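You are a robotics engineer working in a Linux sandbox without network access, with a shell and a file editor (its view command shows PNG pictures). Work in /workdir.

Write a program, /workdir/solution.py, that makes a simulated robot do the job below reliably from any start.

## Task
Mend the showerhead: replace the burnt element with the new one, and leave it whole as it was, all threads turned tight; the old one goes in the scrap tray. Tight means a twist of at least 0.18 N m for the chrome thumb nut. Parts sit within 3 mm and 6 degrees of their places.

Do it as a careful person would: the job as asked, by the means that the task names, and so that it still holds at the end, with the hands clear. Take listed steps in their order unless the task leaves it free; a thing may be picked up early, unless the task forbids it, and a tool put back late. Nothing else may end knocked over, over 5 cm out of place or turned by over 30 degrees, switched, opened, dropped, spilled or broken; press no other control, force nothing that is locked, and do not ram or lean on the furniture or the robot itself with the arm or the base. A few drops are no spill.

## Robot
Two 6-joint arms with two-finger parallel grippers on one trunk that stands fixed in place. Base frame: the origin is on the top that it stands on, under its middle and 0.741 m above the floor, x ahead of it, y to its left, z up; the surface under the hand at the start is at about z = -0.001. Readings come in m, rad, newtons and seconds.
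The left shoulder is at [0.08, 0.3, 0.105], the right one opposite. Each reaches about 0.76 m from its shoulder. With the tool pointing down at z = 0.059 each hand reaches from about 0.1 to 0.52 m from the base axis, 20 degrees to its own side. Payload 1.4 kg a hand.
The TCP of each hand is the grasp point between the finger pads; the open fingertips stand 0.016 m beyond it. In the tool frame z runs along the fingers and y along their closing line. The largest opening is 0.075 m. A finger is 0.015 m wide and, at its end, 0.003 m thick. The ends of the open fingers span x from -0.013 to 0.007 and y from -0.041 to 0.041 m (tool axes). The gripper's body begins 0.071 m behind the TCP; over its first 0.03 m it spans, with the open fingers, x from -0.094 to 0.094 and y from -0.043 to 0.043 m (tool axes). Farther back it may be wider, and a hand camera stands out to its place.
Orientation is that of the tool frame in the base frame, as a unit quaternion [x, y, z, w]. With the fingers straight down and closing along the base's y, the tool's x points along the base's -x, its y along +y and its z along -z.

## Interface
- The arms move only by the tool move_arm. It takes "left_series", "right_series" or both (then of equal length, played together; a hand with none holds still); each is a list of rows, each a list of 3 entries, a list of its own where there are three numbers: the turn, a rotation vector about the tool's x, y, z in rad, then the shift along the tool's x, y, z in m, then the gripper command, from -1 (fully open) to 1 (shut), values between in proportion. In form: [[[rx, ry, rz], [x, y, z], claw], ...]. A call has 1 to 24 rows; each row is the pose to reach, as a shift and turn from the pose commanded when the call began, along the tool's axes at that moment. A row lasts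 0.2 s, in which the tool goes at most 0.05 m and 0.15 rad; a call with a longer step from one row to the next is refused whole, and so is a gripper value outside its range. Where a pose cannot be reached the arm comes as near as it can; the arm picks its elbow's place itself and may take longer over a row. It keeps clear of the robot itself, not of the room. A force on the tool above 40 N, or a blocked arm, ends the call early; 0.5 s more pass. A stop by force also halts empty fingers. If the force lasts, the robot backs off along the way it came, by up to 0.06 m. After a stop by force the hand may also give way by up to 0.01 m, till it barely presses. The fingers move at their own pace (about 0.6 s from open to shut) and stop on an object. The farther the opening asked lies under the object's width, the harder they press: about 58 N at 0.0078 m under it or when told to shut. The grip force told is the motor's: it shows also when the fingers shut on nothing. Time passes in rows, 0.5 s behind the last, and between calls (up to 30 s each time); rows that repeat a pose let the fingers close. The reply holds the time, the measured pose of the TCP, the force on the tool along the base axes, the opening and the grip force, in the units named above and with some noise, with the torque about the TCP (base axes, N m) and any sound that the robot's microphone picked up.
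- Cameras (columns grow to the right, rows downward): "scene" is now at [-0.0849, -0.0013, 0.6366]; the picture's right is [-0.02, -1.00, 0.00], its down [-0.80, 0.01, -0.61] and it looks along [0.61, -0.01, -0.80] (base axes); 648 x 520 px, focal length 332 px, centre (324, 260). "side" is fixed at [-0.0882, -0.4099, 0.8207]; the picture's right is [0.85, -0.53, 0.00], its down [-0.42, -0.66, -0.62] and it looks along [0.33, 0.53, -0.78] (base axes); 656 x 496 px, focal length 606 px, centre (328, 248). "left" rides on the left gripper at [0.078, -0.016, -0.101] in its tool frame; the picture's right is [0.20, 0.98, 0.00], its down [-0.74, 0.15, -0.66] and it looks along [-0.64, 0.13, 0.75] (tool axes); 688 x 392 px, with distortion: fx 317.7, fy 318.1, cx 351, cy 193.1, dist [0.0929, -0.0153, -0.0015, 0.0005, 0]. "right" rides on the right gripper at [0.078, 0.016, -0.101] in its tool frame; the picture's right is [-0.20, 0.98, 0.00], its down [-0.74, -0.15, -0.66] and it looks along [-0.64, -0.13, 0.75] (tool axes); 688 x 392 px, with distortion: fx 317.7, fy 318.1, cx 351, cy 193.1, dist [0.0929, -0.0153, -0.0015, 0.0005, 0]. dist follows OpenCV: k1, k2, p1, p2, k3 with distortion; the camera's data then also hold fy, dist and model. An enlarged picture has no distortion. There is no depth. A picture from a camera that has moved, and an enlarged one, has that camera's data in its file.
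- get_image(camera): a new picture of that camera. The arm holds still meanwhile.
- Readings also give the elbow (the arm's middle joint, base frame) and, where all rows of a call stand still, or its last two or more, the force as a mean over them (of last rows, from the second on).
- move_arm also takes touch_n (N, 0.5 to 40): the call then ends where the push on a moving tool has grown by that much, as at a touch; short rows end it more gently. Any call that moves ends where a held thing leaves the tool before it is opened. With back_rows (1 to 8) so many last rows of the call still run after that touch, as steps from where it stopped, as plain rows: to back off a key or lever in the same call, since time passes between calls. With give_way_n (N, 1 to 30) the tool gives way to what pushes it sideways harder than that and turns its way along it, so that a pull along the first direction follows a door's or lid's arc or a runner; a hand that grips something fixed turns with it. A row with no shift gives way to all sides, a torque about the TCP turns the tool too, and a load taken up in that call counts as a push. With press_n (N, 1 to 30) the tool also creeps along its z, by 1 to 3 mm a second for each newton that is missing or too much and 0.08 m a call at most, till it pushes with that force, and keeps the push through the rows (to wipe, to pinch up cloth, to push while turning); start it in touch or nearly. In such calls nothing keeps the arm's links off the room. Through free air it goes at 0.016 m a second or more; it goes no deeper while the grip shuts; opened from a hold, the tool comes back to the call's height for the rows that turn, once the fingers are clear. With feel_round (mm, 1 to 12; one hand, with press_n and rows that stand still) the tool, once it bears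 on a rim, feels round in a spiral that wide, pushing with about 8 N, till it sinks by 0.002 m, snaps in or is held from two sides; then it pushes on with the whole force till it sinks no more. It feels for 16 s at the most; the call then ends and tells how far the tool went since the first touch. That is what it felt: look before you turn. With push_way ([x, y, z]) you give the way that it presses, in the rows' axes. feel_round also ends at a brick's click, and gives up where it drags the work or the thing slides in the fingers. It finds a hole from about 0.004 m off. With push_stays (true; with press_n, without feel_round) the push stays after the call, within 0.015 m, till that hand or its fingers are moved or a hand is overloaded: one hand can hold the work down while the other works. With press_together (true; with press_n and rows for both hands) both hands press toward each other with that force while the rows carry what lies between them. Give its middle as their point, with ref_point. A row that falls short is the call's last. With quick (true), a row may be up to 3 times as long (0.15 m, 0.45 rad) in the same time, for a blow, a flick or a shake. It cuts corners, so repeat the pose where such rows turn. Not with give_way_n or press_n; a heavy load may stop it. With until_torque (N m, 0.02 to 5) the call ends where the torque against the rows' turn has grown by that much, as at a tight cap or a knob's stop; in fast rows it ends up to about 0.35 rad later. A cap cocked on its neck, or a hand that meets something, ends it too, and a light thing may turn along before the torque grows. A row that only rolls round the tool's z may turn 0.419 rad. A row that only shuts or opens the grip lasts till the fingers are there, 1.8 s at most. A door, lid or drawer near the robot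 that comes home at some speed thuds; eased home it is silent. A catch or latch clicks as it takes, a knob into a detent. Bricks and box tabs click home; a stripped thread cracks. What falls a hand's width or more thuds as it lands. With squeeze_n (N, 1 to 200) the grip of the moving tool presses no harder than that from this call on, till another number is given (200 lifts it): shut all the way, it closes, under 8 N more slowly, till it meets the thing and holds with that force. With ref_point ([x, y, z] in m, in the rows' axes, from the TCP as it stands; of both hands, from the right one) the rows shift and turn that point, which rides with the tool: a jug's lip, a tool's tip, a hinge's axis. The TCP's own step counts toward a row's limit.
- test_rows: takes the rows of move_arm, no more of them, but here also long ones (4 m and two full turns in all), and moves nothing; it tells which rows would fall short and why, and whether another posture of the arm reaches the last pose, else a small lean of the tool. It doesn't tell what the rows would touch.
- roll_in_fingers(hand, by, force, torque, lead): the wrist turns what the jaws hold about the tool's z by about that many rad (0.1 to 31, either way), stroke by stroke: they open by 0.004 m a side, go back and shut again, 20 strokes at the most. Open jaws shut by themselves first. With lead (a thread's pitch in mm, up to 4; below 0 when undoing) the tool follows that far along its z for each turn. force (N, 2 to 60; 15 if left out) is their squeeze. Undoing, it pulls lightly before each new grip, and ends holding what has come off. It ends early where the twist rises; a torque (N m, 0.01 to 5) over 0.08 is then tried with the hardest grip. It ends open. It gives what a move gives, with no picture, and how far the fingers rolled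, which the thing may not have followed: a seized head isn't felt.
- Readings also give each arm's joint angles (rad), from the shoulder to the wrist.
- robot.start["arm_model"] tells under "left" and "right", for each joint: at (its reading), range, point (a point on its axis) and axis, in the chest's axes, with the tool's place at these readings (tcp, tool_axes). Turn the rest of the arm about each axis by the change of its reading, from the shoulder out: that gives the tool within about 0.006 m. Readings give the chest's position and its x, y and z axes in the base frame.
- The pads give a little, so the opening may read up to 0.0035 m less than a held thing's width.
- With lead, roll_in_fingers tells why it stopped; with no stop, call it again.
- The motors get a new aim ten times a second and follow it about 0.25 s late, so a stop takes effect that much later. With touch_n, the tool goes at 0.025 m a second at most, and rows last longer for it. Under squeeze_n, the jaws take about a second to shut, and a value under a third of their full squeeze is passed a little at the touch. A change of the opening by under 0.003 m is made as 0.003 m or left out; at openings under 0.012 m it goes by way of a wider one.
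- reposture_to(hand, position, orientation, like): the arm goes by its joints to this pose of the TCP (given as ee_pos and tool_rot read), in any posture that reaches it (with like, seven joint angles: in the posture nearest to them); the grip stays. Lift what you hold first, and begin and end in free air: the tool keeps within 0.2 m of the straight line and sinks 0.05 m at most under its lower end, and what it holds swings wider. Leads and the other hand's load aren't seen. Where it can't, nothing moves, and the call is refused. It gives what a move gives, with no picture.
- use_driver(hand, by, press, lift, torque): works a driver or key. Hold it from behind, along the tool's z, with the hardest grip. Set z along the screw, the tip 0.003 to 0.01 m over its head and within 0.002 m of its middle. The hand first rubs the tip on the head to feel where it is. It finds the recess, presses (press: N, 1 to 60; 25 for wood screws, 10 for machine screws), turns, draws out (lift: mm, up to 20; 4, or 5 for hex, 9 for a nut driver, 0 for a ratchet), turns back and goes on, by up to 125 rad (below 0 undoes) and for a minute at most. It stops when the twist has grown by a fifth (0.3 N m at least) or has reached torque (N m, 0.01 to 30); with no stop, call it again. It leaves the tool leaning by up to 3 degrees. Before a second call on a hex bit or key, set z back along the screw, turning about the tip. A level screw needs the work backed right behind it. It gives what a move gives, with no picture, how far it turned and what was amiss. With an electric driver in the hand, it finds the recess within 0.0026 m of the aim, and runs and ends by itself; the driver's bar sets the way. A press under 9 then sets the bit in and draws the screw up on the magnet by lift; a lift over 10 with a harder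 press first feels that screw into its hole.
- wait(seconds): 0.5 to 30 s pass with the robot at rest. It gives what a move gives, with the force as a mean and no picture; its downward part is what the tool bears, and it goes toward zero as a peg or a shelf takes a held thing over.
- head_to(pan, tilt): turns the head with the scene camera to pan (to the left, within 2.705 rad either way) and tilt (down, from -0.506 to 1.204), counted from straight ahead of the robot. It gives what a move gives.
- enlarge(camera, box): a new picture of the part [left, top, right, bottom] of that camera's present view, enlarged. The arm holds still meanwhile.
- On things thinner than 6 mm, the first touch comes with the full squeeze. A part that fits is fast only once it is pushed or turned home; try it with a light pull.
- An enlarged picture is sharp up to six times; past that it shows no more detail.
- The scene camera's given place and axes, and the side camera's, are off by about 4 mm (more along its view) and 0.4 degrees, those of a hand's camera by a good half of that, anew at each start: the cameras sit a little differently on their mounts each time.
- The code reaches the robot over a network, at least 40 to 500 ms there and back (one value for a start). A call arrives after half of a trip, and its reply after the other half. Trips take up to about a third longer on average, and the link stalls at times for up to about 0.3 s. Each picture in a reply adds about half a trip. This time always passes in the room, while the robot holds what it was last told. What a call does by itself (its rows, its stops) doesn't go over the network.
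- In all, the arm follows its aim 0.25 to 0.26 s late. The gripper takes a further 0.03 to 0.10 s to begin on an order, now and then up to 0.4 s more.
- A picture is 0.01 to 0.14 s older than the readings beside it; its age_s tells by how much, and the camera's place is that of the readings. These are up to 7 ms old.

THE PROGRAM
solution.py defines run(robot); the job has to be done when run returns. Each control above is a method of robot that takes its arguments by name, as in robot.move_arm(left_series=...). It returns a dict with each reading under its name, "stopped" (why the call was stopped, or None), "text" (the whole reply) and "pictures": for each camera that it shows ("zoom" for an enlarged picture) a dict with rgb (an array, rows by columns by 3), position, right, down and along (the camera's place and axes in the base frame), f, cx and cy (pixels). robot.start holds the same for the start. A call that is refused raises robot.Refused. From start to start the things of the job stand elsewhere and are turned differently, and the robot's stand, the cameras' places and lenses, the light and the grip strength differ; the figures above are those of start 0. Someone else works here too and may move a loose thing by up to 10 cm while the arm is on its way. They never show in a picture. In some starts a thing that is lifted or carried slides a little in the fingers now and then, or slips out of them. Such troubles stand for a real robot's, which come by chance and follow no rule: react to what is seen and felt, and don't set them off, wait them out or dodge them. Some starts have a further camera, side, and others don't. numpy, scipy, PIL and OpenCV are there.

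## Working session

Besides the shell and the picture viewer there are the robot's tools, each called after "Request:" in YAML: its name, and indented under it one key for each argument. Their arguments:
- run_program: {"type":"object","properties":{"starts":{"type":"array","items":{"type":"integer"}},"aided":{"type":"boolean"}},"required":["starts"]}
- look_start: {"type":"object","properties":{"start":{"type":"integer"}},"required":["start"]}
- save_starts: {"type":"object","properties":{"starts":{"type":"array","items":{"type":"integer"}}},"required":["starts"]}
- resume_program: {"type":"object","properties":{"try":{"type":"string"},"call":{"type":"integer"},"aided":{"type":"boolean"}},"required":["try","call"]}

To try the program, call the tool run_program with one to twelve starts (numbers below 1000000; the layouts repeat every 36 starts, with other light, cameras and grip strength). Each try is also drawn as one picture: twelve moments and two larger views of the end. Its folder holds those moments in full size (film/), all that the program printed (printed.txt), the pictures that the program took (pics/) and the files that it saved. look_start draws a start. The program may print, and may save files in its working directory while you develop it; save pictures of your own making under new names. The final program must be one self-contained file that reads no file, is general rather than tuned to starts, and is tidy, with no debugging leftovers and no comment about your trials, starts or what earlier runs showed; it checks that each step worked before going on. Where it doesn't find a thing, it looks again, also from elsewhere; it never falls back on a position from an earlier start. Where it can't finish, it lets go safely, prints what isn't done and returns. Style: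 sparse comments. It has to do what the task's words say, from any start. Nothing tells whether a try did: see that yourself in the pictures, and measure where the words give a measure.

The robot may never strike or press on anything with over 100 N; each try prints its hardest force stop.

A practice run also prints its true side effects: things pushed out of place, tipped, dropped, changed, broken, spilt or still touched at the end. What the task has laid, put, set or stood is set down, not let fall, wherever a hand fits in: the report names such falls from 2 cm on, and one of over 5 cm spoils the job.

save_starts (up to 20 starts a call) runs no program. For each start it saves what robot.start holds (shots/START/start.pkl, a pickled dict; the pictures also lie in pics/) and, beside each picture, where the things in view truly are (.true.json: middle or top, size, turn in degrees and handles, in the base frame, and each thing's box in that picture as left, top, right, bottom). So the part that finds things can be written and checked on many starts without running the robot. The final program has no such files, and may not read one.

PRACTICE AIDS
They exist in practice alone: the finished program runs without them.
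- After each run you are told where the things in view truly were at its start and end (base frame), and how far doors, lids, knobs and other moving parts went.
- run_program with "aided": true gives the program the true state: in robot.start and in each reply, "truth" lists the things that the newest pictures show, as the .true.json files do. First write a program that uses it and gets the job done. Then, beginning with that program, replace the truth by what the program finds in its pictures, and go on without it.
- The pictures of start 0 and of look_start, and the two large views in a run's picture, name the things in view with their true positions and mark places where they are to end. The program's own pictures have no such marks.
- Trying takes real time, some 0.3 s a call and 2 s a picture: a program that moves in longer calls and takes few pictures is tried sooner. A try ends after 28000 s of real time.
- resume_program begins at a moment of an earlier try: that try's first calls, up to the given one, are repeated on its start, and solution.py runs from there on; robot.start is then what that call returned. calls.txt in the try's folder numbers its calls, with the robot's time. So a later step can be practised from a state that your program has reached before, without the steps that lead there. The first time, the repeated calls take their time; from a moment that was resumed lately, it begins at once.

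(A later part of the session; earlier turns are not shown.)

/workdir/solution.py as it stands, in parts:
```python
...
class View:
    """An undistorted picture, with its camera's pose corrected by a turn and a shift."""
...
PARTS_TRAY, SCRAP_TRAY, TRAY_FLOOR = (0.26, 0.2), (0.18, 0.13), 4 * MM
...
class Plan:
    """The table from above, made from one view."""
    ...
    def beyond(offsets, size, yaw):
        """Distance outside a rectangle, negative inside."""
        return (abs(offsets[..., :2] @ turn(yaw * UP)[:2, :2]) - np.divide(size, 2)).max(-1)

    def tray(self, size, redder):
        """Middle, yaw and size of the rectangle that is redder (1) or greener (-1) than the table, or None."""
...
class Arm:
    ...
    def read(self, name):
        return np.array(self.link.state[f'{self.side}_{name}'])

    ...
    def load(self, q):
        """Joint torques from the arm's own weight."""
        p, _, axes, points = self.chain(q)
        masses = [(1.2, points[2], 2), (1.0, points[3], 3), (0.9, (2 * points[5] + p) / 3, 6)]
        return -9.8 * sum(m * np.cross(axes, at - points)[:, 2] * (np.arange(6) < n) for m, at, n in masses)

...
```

View /workdir/tmp/a.png

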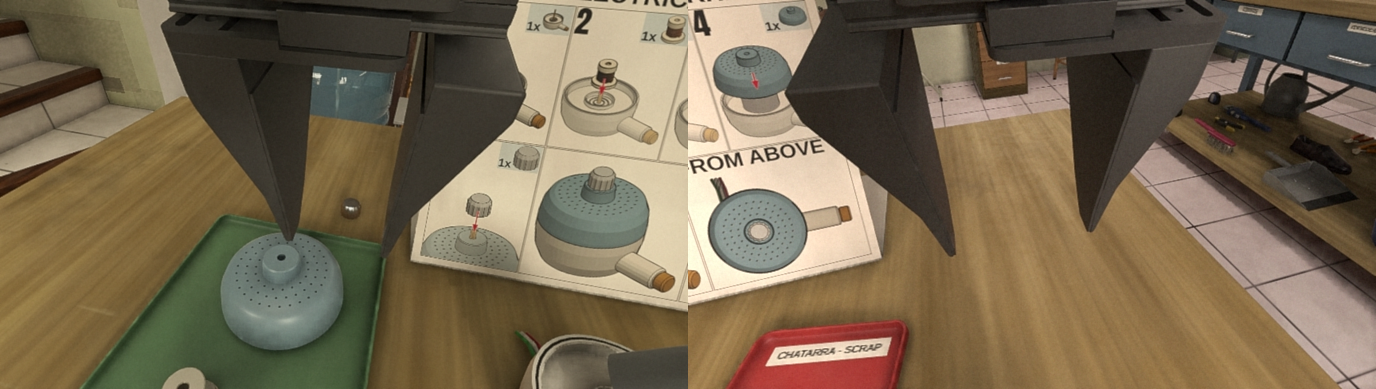

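```bash
cd /workdir && grep -n "def tray" -A60 dev/scene.py
```

```text
29:    def tray(self, size, redder):
30-        """Middle, yaw and size of the rectangle that is redder (1) or greener (-1) than the table, or None."""
31-        tint = (redder * self.hue[..., 0]).clip(-0.05, 0.5)
32-        n = int((np.hypot(*size) / 2 + 0.03) / self.CELL)
33-        offsets = np.dstack(np.mgrid[-n:n + 1, -n:n + 1]) * self.CELL
34-        found = []
35-        for yaw in np.radians(np.arange(-90, 90, 2)):
36-            out = self.beyond(offsets, size, yaw)
37-            inner, outer = abs(out + 0.01) < 0.01, abs(out - 0.01) < 0.01
38-            contrast = cv2.filter2D(tint, -1, inner / inner.sum() - outer / outer.sum())
39-            found.append((contrast.max(), self.points.reshape(-1, 3)[contrast.argmax()], yaw))
40-        contrast, middle, yaw = max(found, key=lambda f: f[0])
41-        fill = np.median(tint[self.beyond(self.points - middle, size, yaw) < 0])
42-        return (middle, yaw, size) if contrast > max(0.07, 0.55 * fill) else None
43-
44-    def room(self, trays):
45-        """For each cell, how far the bare, flat surface reaches round it, and that surface's point."""
46-        hue = self.hue + self.table
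47-        bare = self.alike(hue, self.table)
48-        points = self.points.copy()
49-        for middle, yaw, size in filter(None, trays):
50-            out = self.beyond(points - middle, size, yaw)
51-            floor = out < -10 * MM
52-            bare = bare & (out > 3 * MM) | floor & self.alike(hue, np.median(hue[floor], 0))
53-            points[floor] += TRAY_FLOOR * UP
54-        bare = cv2.medianBlur(np.pad(bare & self.seen, 3).astype(np.uint8), 5)
55-        return cv2.distanceTransform(bare, cv2.DIST_L2, 5)[3:-3, 3:-3] * self.CELL, points
56-
57-
58-def pipe_yaw(view, foot):
59-    """Direction of the pale pipe on the body, and how well its outline fits."""
60-    root, angles = foot + PIPE_HEIGHT * UP, np.radians(np.arange(-180, 180, 3))
61-    blue = np.log(cv2.GaussianBlur(view.rgb[..., 2].astype(np.float32), (0, 0), 2) + 20)
62-
63-    def strip(angle, side):
64-        line = root + np.outer(np.arange(70, 96, 3) * MM, level(angle)) + side * level(angle + np.pi / 2)
65-        return cv2.remap(blue, view.pixels(line[None]).astype(np.float32), None, cv2.INTER_LINEAR,
66-                         borderMode=cv2.BORDER_REPLICATE)
67-
68-    pale = np.array([np.mean(strip(a, 0) - np.maximum(strip(a, 0.02), strip(a, -0.02))) for a in angles])
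69-    peaks = np.flatnonzero((pale >= np.roll(pale, 1)) & (pale >= np.roll(pale, -1)))
70-    found = []
71-    for i in peaks[np.argsort(-pale[peaks])[:3]]:
72-        start, axis, score = view.fit(PIPE, root + 0.07 * level(angles[i]), level(angles[i]), 3 * MM, 0.04, 10)
73-        middle = view.on_level(view.pixels(start + 0.02 * axis), root[2]) - foot
74-        found.append((np.arctan2(middle[1], middle[0]), score + 0.5 * min(pale[i], 0.4)))
75-    return max(found, key=lambda f: f[1])
```

```bash
cd /workdir && grep -n "lookout" -B3 -A25 dev/job.py | head -150
```

```text
69-        for camera in self.cameras + [None]:
70-            told = []
71-            for tile in tiles if camera is self.cameras[0] else tiles[:8]:
72:                eye = camera or self.lookout(tile)
73-                if not eye:
74-                    continue
75-                view = eye.look(tile + shape.height / 2 * UP, 0.085 + 1.3 * shape.radius)
76-                fits = [view.resting(shape, tile, UP, 0.08, 8 * MM)] if upright else view.fallen(shape, tile, 0.08)
77-                for foot, axis, score in fits:
78-                    spot = shape.spot(foot, axis)
79-                    if score > least and apart(spot, tile) < 0.11 and all(apart(spot, old) > 0.025 for old in told):
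80-                        told.append(spot)
81-                        yield spot
82-
83:    def lookout(self, point):
84-        """Turn a hand's camera toward the point. Returns that arm, or None."""
85-        arm = self.left if point[1] > -0.1 or self.steadied else self.right
86-        heading = np.clip(arm.heading(point), -1, 1)
87-        pose = arm.base + 0.21 * level(heading) + 0.17 * UP, hand_axes(heading, 0.2)
88-        if not arm.can_visit(pose):
89-            return None
90-        self.travel(arm, *pose)
91-        return arm
92-
93-    def locate_head(self):
94-        """Find the head and its pipe from afar."""
95-        shape = head_shape(self.stack)
96-        near = (self.left.base + self.right.base) / 2 + [0.24, 0, 0] if self.foot is None else self.foot
97-        for guess in self.scan(shape, near, 0.42):
98-            for camera in self.cameras:
99-                view = camera.look(guess + 0.05 * UP, 0.125)
100-                foot, score = view.standing(shape, guess, 20 * MM, 8 * MM)
101-                yaw, sure = pipe_yaw(view, foot)
102-                note('head', foot * 1000, round(score, 2), np.degrees(yaw).round(1), round(sure, 2), tr('body'))
103-                if score > 0.42 and sure > 0.4:
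104-                    if self.stance:
105-                        foot = view.on_level(view.pixels(foot), self.table)
106-                    self.foot, self.axis, self.yaw = foot, UP, yaw
107-                    return
108-        raise Trouble('the showerhead was not found')
--
110-    def survey(self, arm):
111-        """Plans of the table with the parts tray and the scrap tray, by the fixed cameras and then by the arm's."""
112-        for camera in self.cameras + [None]:
113:            eye = camera or self.lookout(arm.base + level(0))
114-            if eye:
115-                plan = Plan(eye.look(self.foot, 1.0), self.table)
116-                yield plan, (plan.tray(PARTS_TRAY, -1), plan.tray(SCRAP_TRAY, 1))
117-
118-    def viewpoints(self, arm):
119-        """Poses from which the hand's camera sees the head from different sides."""
120-        views = ((0.01, 0.19, 0.245, 0.49), (0.5, 0.21, 0.15, 0.8), (0.45, 0.14, 0.21, 0.4), (-0.4, 0.15, 0.21, 0.45),
121-                 (0.01, 0.125, 0.22, 0.3))
122-        for offset, distance, height, tilt in views:
123-            for wider in np.arange(0, 1, 0.2):
124-                heading = arm.heading(self.foot) + np.sign(arm.base[1]) * (offset + np.sign(offset) * wider)
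125-                R = hand_axes(heading, tilt + wider / 4)
126-                p = self.foot - distance * (1 + wider / 3) * level(heading) + height * UP - R @ (arm.eye - arm.PAD)
127-                if arm.can_visit((p, R)):
128-                    yield p, R
129-                    break
130-
131-    def calibrate(self):
132-        """Fit both arms' joint offsets and sag to their cameras' views of the head."""
133-        shape, middle, seen = head_shape(self.stack), 70 * MM, []
134-        prior = np.r_[np.tile([0.03, 0.02, 0.02, 0.05, 0.05, 0.05, 0.002, 0.01], 2), [4 * MM] * 3]
135-
136-        def misfit(x):
137-            self.left.error, self.right.error, shift = np.split(x * prior, [8, 16])
138-            rows = [x]
--
181-            arm.fingers(arm.OPEN)
182-            self.park(arm)
183-            if not arm.find_mount():
184:                self.lookout(arm.base + level(0))
185-                arm.find_mount()
186-                self.park(arm)
187-        pictures = self.link.robot.start['pictures']
188-        self.cameras = [Camera(self.link, name) for name in ('scene', 'side') if name in pictures]
189-        self.locate_head()
190-        self.calibrate()
191-
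192-    def inspect(self, arm, finely=False):
193-        """Measure the head closely. Returns how far its top part stands above its seat, or None if it is missing."""
194-        heading, tilt = self.stance[arm]
195-        R, shape = hand_axes(heading, tilt), head_shape(self.stack)
196-        for attempt in range(3):
197-            top = np.r_[self.foot[:2], self.clear_height(arm)]
198-            places = [top - back * level(heading) for back in np.arange(0.2 * tilt - 0.04 + 0.015 * attempt, 0, -0.01)]
199-            place = next((p for p in places if arm.suits(p, R)), top)
200-            self.travel(arm, place, R)
201-            if finely:
202-                arm.sidle(place, R)
203-            view = arm.look(self.foot + 0.075 * UP, 0.065)
204-            foot, axis, score = view.search(shape, self.foot, UP, 15 * MM, 0.03, np.arange(-8, 9, 4) * MM)
205-            keep('inspect', view)
206-            if score > 0.35:
207-                break
208-            note('inspect failed', score)
209-            if attempt == 0 and not self.steadied and not self.dropped:
```

```bash
cd /workdir && sed -n 1,30p dev/scene.py && cat dev/job.py | sed -n 1,70p && grep -n "survey" -B6 -A30 dev/job.py | sed -n 40,200p
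```

```text
class Plan:
    """The table from above, made from one view."""

    CELL = 3 * MM

    def __init__(self, view, z):
        x, y = np.mgrid[0.03:0.62:self.CELL, -0.58:0.68:self.CELL]
        self.points = np.dstack([x, y, np.full_like(x, z)])
        pixels = view.pixels(self.points + 6 * MM * UP)
        self.seen = view.inside(pixels)
        rgb = cv2.remap(view.rgb, pixels.astype(np.float32), None, cv2.INTER_LINEAR)
        hue = -np.diff(np.log(cv2.GaussianBlur(rgb.astype(np.float32), (0, 0), 0.8) + 20))
        samples = hue[self.seen & (x < 0.45) & (y > -0.15) & (y < 0.55)][::20]
        votes = self.alike(samples, samples[:, None])
        self.table = np.median(samples[votes[votes.sum(1).argmax()]], 0)
        self.hue = (hue - self.table) * self.seen[..., None]

    @staticmethod
    def alike(hues, hue):
        return np.linalg.norm(hues - hue, axis=-1) < 0.06 + 0.2 * np.linalg.norm(hue, axis=-1)

    @staticmethod
    def beyond(offsets, size, yaw):
        """Distance outside a rectangle, negative inside."""
        return (abs(offsets[..., :2] @ turn(yaw * UP)[:2, :2]) - np.divide(size, 2)).max(-1)

    def tray(self, size, redder):
        """Middle, yaw and size of the rectangle that is redder (1) or greener (-1) than the table, or None."""


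class Job:
    """The right hand steadies the head by its pipe and takes the scrap away; the left hand does the rest."""

    def __init__(self, robot):
        self.link = Link(robot)
        self.troubles = (Trouble, robot.Refused, ValueError)
        self.arms = self.left, self.right = Arm(self.link, 'left'), Arm(self.link, 'right')
        self.cameras = []
        self.foot, self.axis, self.yaw, self.table = None, UP, None, 0.0
        self.stack = [OLD, CHAMBER, PLATE, NUT]
        self.lies = {}
        self.stance = {}
        self.fast, self.dropped = {NUT, OLD}, set()
        self.steadied = False
        self.turned, self.twist = 0.0, 0.0

    # Moving about

    def clear_height(self, arm):
        return self.table + STUD_TIP + 14 * MM + max(arm.part.grip if arm.part else 0, 16 * MM)

    def rise(self, arm):
        p = arm.aim()[0]
        if p[2] < self.clear_height(arm) - 3 * MM:
            arm.move(np.r_[p[:2], self.clear_height(arm)], pace=(12 if arm.part else 20) * MM, free=False)

    def travel(self, arm, p, R):
        """Go over the things on the table, with the hand drawn in for a wide swing."""
        self.rise(arm)
        above = np.r_[p[:2], max(p[2], self.clear_height(arm))]
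        wide = abs(arm.heading(p) - arm.heading(arm.aim()[0])) > 0.3
        corners = [(arm.base + arm.SWING * level(arm.heading(end)) + end[2] * UP, S)
                   for end, S in (arm.aim(), (above, R)) if wide and apart(end, arm.base) > arm.SWING and end[0] > 0.3]
        arm.follow(arm.route(corners + [(above, R)], (22 if arm.part else 30) * MM))
        if above[2] > p[2]:
            arm.move(p, R, 15 * MM)

    def park(self, arm):
        heading = np.sign(arm.base[1])
        pose = arm.base + 0.27 * level(heading) + 0.18 * UP, hand_axes(heading, 0.5)
        if np.linalg.norm(arm.aim()[0] - pose[0]) > 0.04:
            self.travel(arm, *pose)
            arm.reposture(*pose)

    def obstacles(self, part):
        things = [(at, other.shape) for other, at in self.lies.items() if other is not part]
        return things + [(self.foot + out * level(self.yaw), POST) for out in (0.07, 0.085, 0.1)] + [
            (self.foot, head_shape(self.stack))]

    def approach(self, arm, part, foot):
        """Hand orientation for gripping an upright part at foot without touching the others, or None."""
        things, grip = self.obstacles(part), foot + part.grip * UP
        for offset in sorted(np.arange(-8, 9) * 0.2, key=abs):
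            R = hand_axes(arm.heading(foot) + offset, self.stance[arm][1])
            hull = arm.hull(grip, R, part.opening)
            if (all(shape.gap(hull - at) > 14 * MM for at, shape in things)
                    and arm.can_visit((grip + 50 * MM * UP, R), (grip, R))):
                return R
        return None

    # Finding things

    def scan(self, shape, near, least, upright=True):
        """Places where the shape seems to be, nearest first, by the fixed cameras and then by the hands'."""
        tiles = [np.array([x, y, self.table]) for x in (0.17, 0.3, 0.43) for y in np.arange(-0.39, 0.6, 0.13)]
        tiles = [np.r_[near[:2], self.table]] + sorted(tiles, key=lambda tile: apart(tile, near))
        for camera in self.cameras + [None]:
            told = []
251-            yield last
252-        self.unsteady()
253-        if apart(last, self.foot) < 0.12:
254-            yield self.foot + RIM * UP
255-        self.park(arm)
256:        plan, trays = next(self.survey(arm))
257-        room, points = plan.room(trays)
258-        for upright in (False,) if part in self.dropped else (True, False):
259-            for spot in self.scan(part.shape, last, 0.38, upright):
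260-                ring = abs(apart(points, spot) - part.shape.radius - 0.02) < 0.015
261-                if (np.sum(room[ring] > 0) > 0.3 * ring.sum()
262-                        and all(apart(spot, at) > shape.radius for at, shape in self.obstacles(part))):
263-                    yield spot
264-                    self.park(arm)
265-
266-    def sight(self, arm, part, spot, play):
267-        view = arm.look(spot + part.shape.height / 2 * UP, part.shape.radius + 30 * MM)
268-        keep('find', view)
269-        note('find', *((np.round(f * 1000, 1), np.round((f - spot) * 1000, 1), round(s, 2)) for f, s in [view.standing(part.shape, spot, play, 5 * MM)]), tr(part.name))
270-        return view.standing(part.shape, spot, play, 5 * MM)
271-
272-    def find_standing(self, arm, part, guess):
273-        R, above = self.approach(arm, part, guess), guess + (part.grip + 50 * MM) * UP
274-        if R is None:
275-            return None
276-        tilts = np.arccos(-R[2, 2]) - np.arange(0.14, 0.7, 0.07)
277-        self.travel(arm, above, next((S for S in turn(np.outer(tilts, R[:, 1])) @ R if arm.can_visit((above, S))), R))
278-        foot, score = self.sight(arm, part, guess, 30 * MM)
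279-        return (foot, UP) if score > 0.35 else None
280-
281-    def look_round(self, arm, shape, spot):
282-        """Views of a spot from two sides."""
283-        height = max(self.clear_height(arm) - spot[2], 0.11)
284-        arm.fingers(arm.OPEN)
285-        for side in (-1, 1):
286-            for offset, tilt in itertools.product((0.25, 0.6, 1.0, 1.4), (0.2, 0.35, 0.5)):
--
326-        raise Trouble(f'the {part.name} was not found')
327-
328-    def free_spot(self, part, margin=30 * MM):
329-        """A bare, flat place for the part that leaves room for those still to come off."""
330-        arm = self.left
331-        self.park(arm)
332:        for plan, trays in self.survey(arm):
333-            room, points = plan.room(trays)
334-            reach, side = apart(points, arm.base), points[..., 1] - self.foot[1]
335-            room = np.minimum(room, apart(points, self.foot) - 0.085)
336-            room[(reach < 0.24) | (reach > 0.43) | (side < 0.05) | (points[..., 0] < 0.22)] = 0
337-            for other, at in self.lies.items():
338-                if other is not part:
339-                    room = np.minimum(room, apart(points, at) - max(other.shape.radius, other.opening / 2) - 5 * MM)
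340-            for other in (PLATE, CHAMBER, part):
341-                if other is part or other in self.stack and NEW not in self.stack:
342-                    size = max(other.shape.radius, other.opening / 2)
343-                    merit = np.minimum(room - size, margin) - 0.08 * abs(reach - 0.3) - 0.02 * side
344-                    if other is part:
345-                        break
346-                    room = np.minimum(room, apart(points, points.reshape(-1, 3)[merit.argmax()]) - size - 5 * MM)
347-            for _ in range(5):
348-                best = np.unravel_index(merit.argmax(), merit.shape)
349-                R = self.approach(arm, part, points[best]) if room[best] > size + 5 * MM else None
350-                note('spot', points[best], room[best] - size)
351-                if R is not None:
352-                    return points[best], R
353-                merit[apart(points, points[best]) < 0.04] = -1
354-        raise Trouble(f'there is no room to lay the {part.name}')
355-
356-    # Handling parts
357-
358-    def grasp(self, arm, part, foot, R):
359-        arm.fingers(part.opening)
360-        arm.move(foot + (part.shape.height + 20 * MM) * UP, R, 15 * MM)
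361-        arm.trim(3 * MM)
362-        if part in self.lies:
--
673-                        return
674-        raise Trouble('the thumb nut does not tighten')
675-
676-    # The steps
677-
678-    def find_new_element(self):
679:        near = next((trays[0][0] for _, trays in self.survey(self.left) if trays[0]), self.foot)
680-        self.park(self.left)
681-        for foot in self.scan(NEW.shape, near, 0.45):
682-            self.lies[NEW] = foot
683-            note('new', foot * 1000, tr('new'))
684-            return
685-        raise Trouble('the new element was not found')
686-
687-    def pull_free(self, part):
688-        """Draw the part out of its push fit, and leave it loose on its seat."""
689-        arm = self.left
690-        self.grasp_on_stud(arm, part)
691-        arm.fingers(0, HARDEST)
692-        start, self.link.heard = arm.pose()[0], ''
693-        for force in range(4, 38, 2):
694-            self.bear(force)
695-            note('  pull', force, st(arm), tr(part.name, 'body'))
696-            if 'pop' in self.link.heard or arm.pose()[0][2] > start[2] + 20 * MM:
697-                arm.goal = arm.reach(start + 8 * MM * UP, arm.aim()[1], arm.goal)
698-                self.bear(0)
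699-                return self.let_go(arm, part.opening)
700-        self.bear(0)
701-        raise Trouble(f'the {part.name} does not come out')
702-
703-    def grasp_on_stud(self, arm, part):
704-        grip = self.foot + (part.seat + part.grip) * self.axis
705-        self.grasp(arm, part, grip - part.grip * UP, hand_axes(*self.stance[arm]))
706-
707-    def make_ready(self, arm, part):
708-        """Find a loose part and, if need be, set it upright. Returns its foot and how to turn the hand to it."""
709-        for _ in range(6):
--
751-        spot = self.free_spot(part)
752-        self.take_up(self.left, part)
753-        self.lay(self.left, *spot)
754-
755-    def scrap_tray(self):
756-        self.park(self.right)
757:        for _, (_, tray) in self.survey(self.right):
758-            if tray:
759-                return tray
760-        raise Trouble('the scrap tray was not found')
761-
762-    def scrap_spot(self):
763-        """A place in the scrap tray, clear of where the right hand's camera comes while it holds the pipe."""
764-        arm = self.right
765-        middle, yaw, _ = self.scrap_tray()
766-        grip, R = self.pipe_poses(self.yaw)[1]
767-        eye = grip + R @ (arm.eye - arm.PAD) + 10 * MM * level(self.yaw)
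768-        spots = [middle + turn(yaw * UP) @ [x, y, TRAY_FLOOR]
769-                 for x in np.arange(-4, 5) * 0.01 for y in (-0.015, 0, 0.015)]
770-        spots.sort(key=lambda spot: apart(spot, middle) - 5 * min(apart(spot, eye), 0.065)
771-                   - 2 * min(apart(spot, arm.base), 0.22))
772-        for spot in spots:
773-            R = self.approach(arm, OLD, spot)
774-            if R is not None:
775-                return spot, R
776-        raise Trouble('the scrap tray is out of reach')
777-
778-    def scrap_element(self):
779-        self.take_up(self.right, OLD)
780-        spot, R = self.scrap_spot()
781-        self.lay(self.right, spot, R)
782-        middle, yaw, size = self.scrap_tray()
783-        foot, score = self.cameras[0].look(spot, 0.08).standing(OLD.shape, spot, 0.04, 5 * MM)
784-        note('scrap', spot, foot, score, Plan.beyond(foot - middle, size, yaw), tr('burnt', 'scrap'))
785-        if Plan.beyond((foot if score > 0.38 else self.lies[OLD]) - middle, size, yaw) > -OLD.shape.radius:
786-            raise Trouble('the burnt element is not in the scrap tray')
787-
```

```bash
cd /workdir && cat tmp/s2.py; cat tmp/ov.py | head -50; ls runs/048_start13 runs/048_start13/pics | head -40; cat dev/x4.py
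```

```text
__name__='x'; exec(open('/workdir/tmp/s1.py').read()); exec(open('/workdir/dev/scene.py').read())
import time
ims=[]; H=Shape(BODY,PLATE.seated,NUT.seated)
for r in RUNS:
    D=data(r); T=D[-1][2]; foot=np.array(T['chrome thumb nut']['centre'])-.109*UP
    t0=time.time(); P=Plan(View(D[0][1]),foot[2]); out=r[14:]; trays=[]
    for size,sg,n in((PARTS_TRAY,-1,'shower parts tray'),(SCRAP_TRAY,1,'scrap tray')):
        m,y=P.tray(size,sg); trays.append((m,y,size)); out+=f" | {((m-T[n]['centre'])[:2]*1000).round()} {np.degrees(y)-90-T[n]['yaw']:.0f} {np.array(P.dbg)}"
    room,pts=P.room(trays)
    v=View(D[1][1]); f,a,sc=v.search(H,foot,UP,.02,.01,np.arange(-2,3)*.01); y,s=pipe_yaw(v,f)
    print(out,((f-foot)*1000).round(),round(sc,2),'yaw',round(np.degrees(y)-T['shower head body']['yaw'],1),np.array(v.dbg[0])[:,1],round(v.dbg[1],2),round(time.time()-t0,1))
    px=View(D[0][1]).pixels(P.points).astype(np.float32); im=cv2.remap(D[0][1]['rgb'][...,::-1].copy(),px,None,1); im[room==0]//=3; im[room>.07]=255; ims.append(im[::-1,::-1])
tile(ims,3)
import pickle,glob,sys
exec(open('/workdir/solution.py').read().split('import pickle, time')[0])
np.set_printoptions(precision=2,suppress=True,linewidth=200)
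def get(r,n):
    return next(x for x in pickle.load(open(f'/workdir/runs/{r}/views.pkl','rb')) if x[0].endswith(f' {n}'))
def tfoot(T):
    b=T['shower head body']; return np.array(b['centre'])-.028*level(np.radians(b['yaw']))-.055*UP
def draw(im,v,shape,f,ax,c):
    for q in v.outline(shape,f,ax,5)[1]: cv2.circle(im,tuple(q.round().astype(int)),0,c,1)
def crop(im,v,p,w,h,s):
    c=v.pixels(p).astype(int); im=np.pad(im,((300,300),(300,300),(0,0))); c+=300
    return cv2.resize(im[c[1]-h:c[1]+h,c[0]-w:c[0]+w],None,fx=s,fy=s,interpolation=cv2.INTER_CUBIC)[::-1,::-1]
runs/048_start13:
c5.pkl
c6.pkl
calls.txt
dbg.txt
film
film.png
pics
printed.txt
solution.py
views.pkl

runs/048_start13/pics:
398_zoom.json
398_zoom.png
399_zoom.json
399_zoom.png
404_zoom.json
404_zoom.png
408_zoom.json
408_zoom.png
409_zoom.json
409_zoom.png
413_zoom.json
413_zoom.png
423_zoom.json
423_zoom.png
428_zoom.json
428_zoom.png
443_zoom.json
443_zoom.png

def probe(self):
    L,R=self.arms; self.fast,self.dropped={OLD},set(); L.part=CHAMBER; self.stack.remove(CHAMBER); L.width=0; L.give_in(); NCALL[0]=338
    self.recover(); self.unsteady()
    for a in self.arms:
        for plan,trays in self.survey(a): note(a.side,plan.table,trays)
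        self.park(a)
    self.steady=lambda:0
    self.fetch(L,NUT); self.travel(L,np.r_[self.foot[:2],.15],hand_axes(*self.stance[L])); self.give_up()
Job.steps=lambda self:[0]*5+[('probe',lambda:probe(self)),('end',lambda:0)]
_p=Job.persist
Job.persist=lambda s,f,*a: f() if not a else _p(s,f,*a)
```

```bash
cd /workdir && cat > tmp/t9.py <<'E'
import pickle,glob,json,sys
src=open('/workdir/solution.py').read().replace("return (middle, yaw, size) if contrast > max(0.07, 0.55 * fill) else None","return middle[:2].round(3), round(contrast,2), round(fill,2), round(self.seen[self.beyond(self.points - middle, size, yaw) < 0].mean(),2)")
exec(src)
for d in sorted(glob.glob('runs/043_start*')):
    fs=sorted(glob.glob(d+'/pics/*.json'))
    n=0
    for f in fs:
        c=json.load(open(f))
        if c['f']<500 and c['position'][2]>0.5:
            c['rgb']=cv2.imread(f[:-4]+'png')[...,::-1].copy()
            P=Plan(View(c),-0.004); n+=1
            if n in(1,4,5): print(f[9:],P.tray(PARTS_TRAY,-1),P.tray(SCRAP_TRAY,1))
for f in sorted(glob.glob('runs/048_start13/pics/*.json'))[:6]:
    c=json.load(open(f)); c['rgb']=cv2.imread(f[:-4]+'png')[...,::-1].copy()
    P=Plan(View(c),-0.004)
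    print(f[9:],P.tray(PARTS_TRAY,-1),P.tray(SCRAP_TRAY,1))
E
python tmp/t9.py 2>&1 | sed 's/np.float32//g;s/np.float64//g;s/array//g'
```

```text
start12/pics/000_scene.json (([0.288, 0.272]), (0.33), (0.47), (1.0)) (([ 0.285, -0.205]), (0.39), (0.5), (1.0))
start12/pics/089_zoom.json (([0.288, 0.275]), (0.37), (0.47), (1.0)) (([ 0.285, -0.205]), (0.39), (0.5), (1.0))
start12/pics/311_zoom.json (([0.288, 0.275]), (0.37), (0.47), (1.0)) (([ 0.285, -0.205]), (0.38), (0.5), (1.0))
start13/pics/000_scene.json (([0.312, 0.374]), (0.2), (0.36), (1.0)) (([ 0.291, -0.124]), (0.4), (0.5), (1.0))
start13/pics/120_zoom.json (([0.312, 0.374]), (0.3), (0.37), (1.0)) (([ 0.294, -0.124]), (0.39), (0.5), (1.0))
start13/pics/341_zoom.json (([0.312, 0.374]), (0.3), (0.37), (1.0)) (([ 0.291, -0.124]), (0.39), (0.5), (1.0))
start15/pics/000_scene.json (([0.276, 0.173]), (0.31), (0.36), (1.0)) (([ 0.348, -0.358]), (0.38), (0.5), (1.0))
start15/pics/119_zoom.json (([0.276, 0.173]), (0.3), (0.36), (1.0)) (([ 0.348, -0.358]), (0.37), (0.5), (1.0))
start15/pics/357_zoom.json (([0.276, 0.173]), (0.3), (0.35), (1.0)) (([ 0.336, -0.355]), (0.22), (0.46), (1.0))
start17/pics/000_scene.json (([0.267, 0.38 ]), (0.23), (0.39), (1.0)) (([ 0.255, -0.112]), (0.36), (0.49), (1.0))
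start17/pics/123_zoom.json (([0.27, 0.38]), (0.26), (0.43), (1.0)) (([ 0.252, -0.115]), (0.36), (0.48), (1.0))
start17/pics/434_zoom.json (([0.27, 0.38]), (0.26), (0.43), (1.0)) (([ 0.255, -0.124]), (0.15), (-0.05), (1.0))
start2/pics/000_scene.json (([0.339, 0.188]), (0.3), (0.38), (1.0)) (([ 0.261, -0.181]), (0.38), (0.5), (1.0))
start2/pics/135_zoom.json (([0.336, 0.188]), (0.3), (0.38), (1.0)) (([ 0.258, -0.178]), (0.37), (0.5), (1.0))
start2/pics/349_zoom.json (([0.336, 0.188]), (0.3), (0.38), (1.0)) (([ 0.255, -0.178]), (0.26), (0.5), (1.0))
start3/pics/000_scene.json (([0.306, 0.245]), (0.36), (0.5), (1.0)) (([ 0.324, -0.187]), (0.34), (0.44), (1.0))
start3/pics/116_zoom.json (([0.306, 0.245]), (0.38), (0.5), (1.0)) (([ 0.327, -0.184]), (0.33), (0.43), (1.0))
start3/pics/327_zoom.json (([0.306, 0.245]), (0.38), (0.5), (1.0)) (([ 0.207, -0.232]), (0.1), (-0.0), (1.0))
start36/pics/000_scene.json (([0.321, 0.287]), (0.33), (0.5), (1.0)) (([ 0.285, -0.232]), (0.34), (0.46), (1.0))
start36/pics/094_zoom.json (([0.318, 0.29 ]), (0.4), (0.5), (1.0)) (([ 0.285, -0.232]), (0.33), (0.44), (1.0))
start36/pics/317_zoom.json (([0.318, 0.29 ]), (0.39), (0.5), (1.0)) (([ 0.285, -0.232]), (0.33), (0.44), (1.0))
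start37/pics/000_scene.json (([0.276, 0.191]), (0.35), (0.43), (1.0)) (([ 0.252, -0.277]), (0.39), (0.5), (1.0))
start37/pics/132_zoom.json (([0.273, 0.191]), (0.35), (0.42), (1.0)) (([ 0.249, -0.277]), (0.39), (0.5), (1.0))
start37/pics/350_zoom.json (([0.273, 0.191]), (0.35), (0.42), (1.0)) (([ 0.243, -0.277]), (0.3), (0.5), (1.0))
start42/pics/000_scene.json (([0.306, 0.254]), (0.39), (0.5), (1.0)) (([ 0.318, -0.256]), (0.38), (0.5), (1.0))
start42/pics/090_zoom.json (([0.306, 0.254]), (0.4), (0.5), (1.0)) (([ 0.318, -0.256]), (0.38), (0.5), (1.0))
start42/pics/309_zoom.json (([0.306, 0.254]), (0.4), (0.49), (1.0)) (([ 0.312, -0.256]), (0.15), (-0.05), (1.0))
start43/pics/000_scene.json (([0.294, 0.224]), (0.38), (0.46), (1.0)) (([ 0.24 , -0.256]), (0.38), (0.5), (1.0))
start43/pics/088_zoom.json (([0.291, 0.224]), (0.38), (0.46), (1.0)) (([ 0.24 , -0.256]), (0.38), (0.5), (1.0))
start43/pics/311_zoom.json (([0.291, 0.224]), (0.38), (0.46), (1.0)) (([ 0.24 , -0.256]), (0.36), (0.49), (1.0))
start45/pics/000_scene.json (([0.312, 0.233]), (0.4), (0.5), (1.0)) (([ 0.249, -0.229]), (0.4), (0.5), (1.0))
start45/pics/092_zoom.json (([0.309, 0.233]), (0.41), (0.5), (1.0)) (([ 0.249, -0.229]), (0.4), (0.5), (1.0))
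start45/pics/311_zoom.json (([0.309, 0.233]), (0.41), (0.5), (1.0)) (([ 0.243, -0.226]), (0.29), (0.5), (1.0))
start8/pics/000_scene.json (([0.273, 0.263]), (0.34), (0.5), (1.0)) (([ 0.321, -0.259]), (0.34), (0.44), (1.0))
start8/pics/117_zoom.json (([0.273, 0.263]), (0.39), (0.5), (1.0)) (([ 0.321, -0.259]), (0.34), (0.44), (1.0))
start8/pics/326_zoom.json (([0.273, 0.263]), (0.39), (0.5), (1.0)) (([ 0.318, -0.259]), (0.31), (0.39), (1.0))
start13/pics/398_zoom.json (([0.312, 0.374]), (0.29), (0.36), (1.0)) (([ 0.294, -0.124]), (0.4), (0.5), (1.0))
start13/pics/399_zoom.json (([0.306, 0.374]), (0.3), (0.35), (1.0)) (([ 0.285, -0.124]), (0.1), (-0.05), (1.0))
start13/pics/404_zoom.json (([0.324, 0.383]), (0.18), (0.28), (0.72)) (([0.618, 0.362]), (0.03), (-0.0), (1.0))
start13/pics/408_zoom.json (([0.312, 0.374]), (0.29), (0.36), (1.0)) (([ 0.294, -0.124]), (0.4), (0.5), (1.0))
start13/pics/409_zoom.json (([0.306, 0.374]), (0.3), (0.35), (1.0)) (([ 0.285, -0.124]), (0.1), (-0.05), (1.0))
start13/pics/413_zoom.json (([ 0.618, -0.061]), (0.09), (0.12), (1.0)) (([ 0.408, -0.148]), (0.16), (0.0), (0.99))
```

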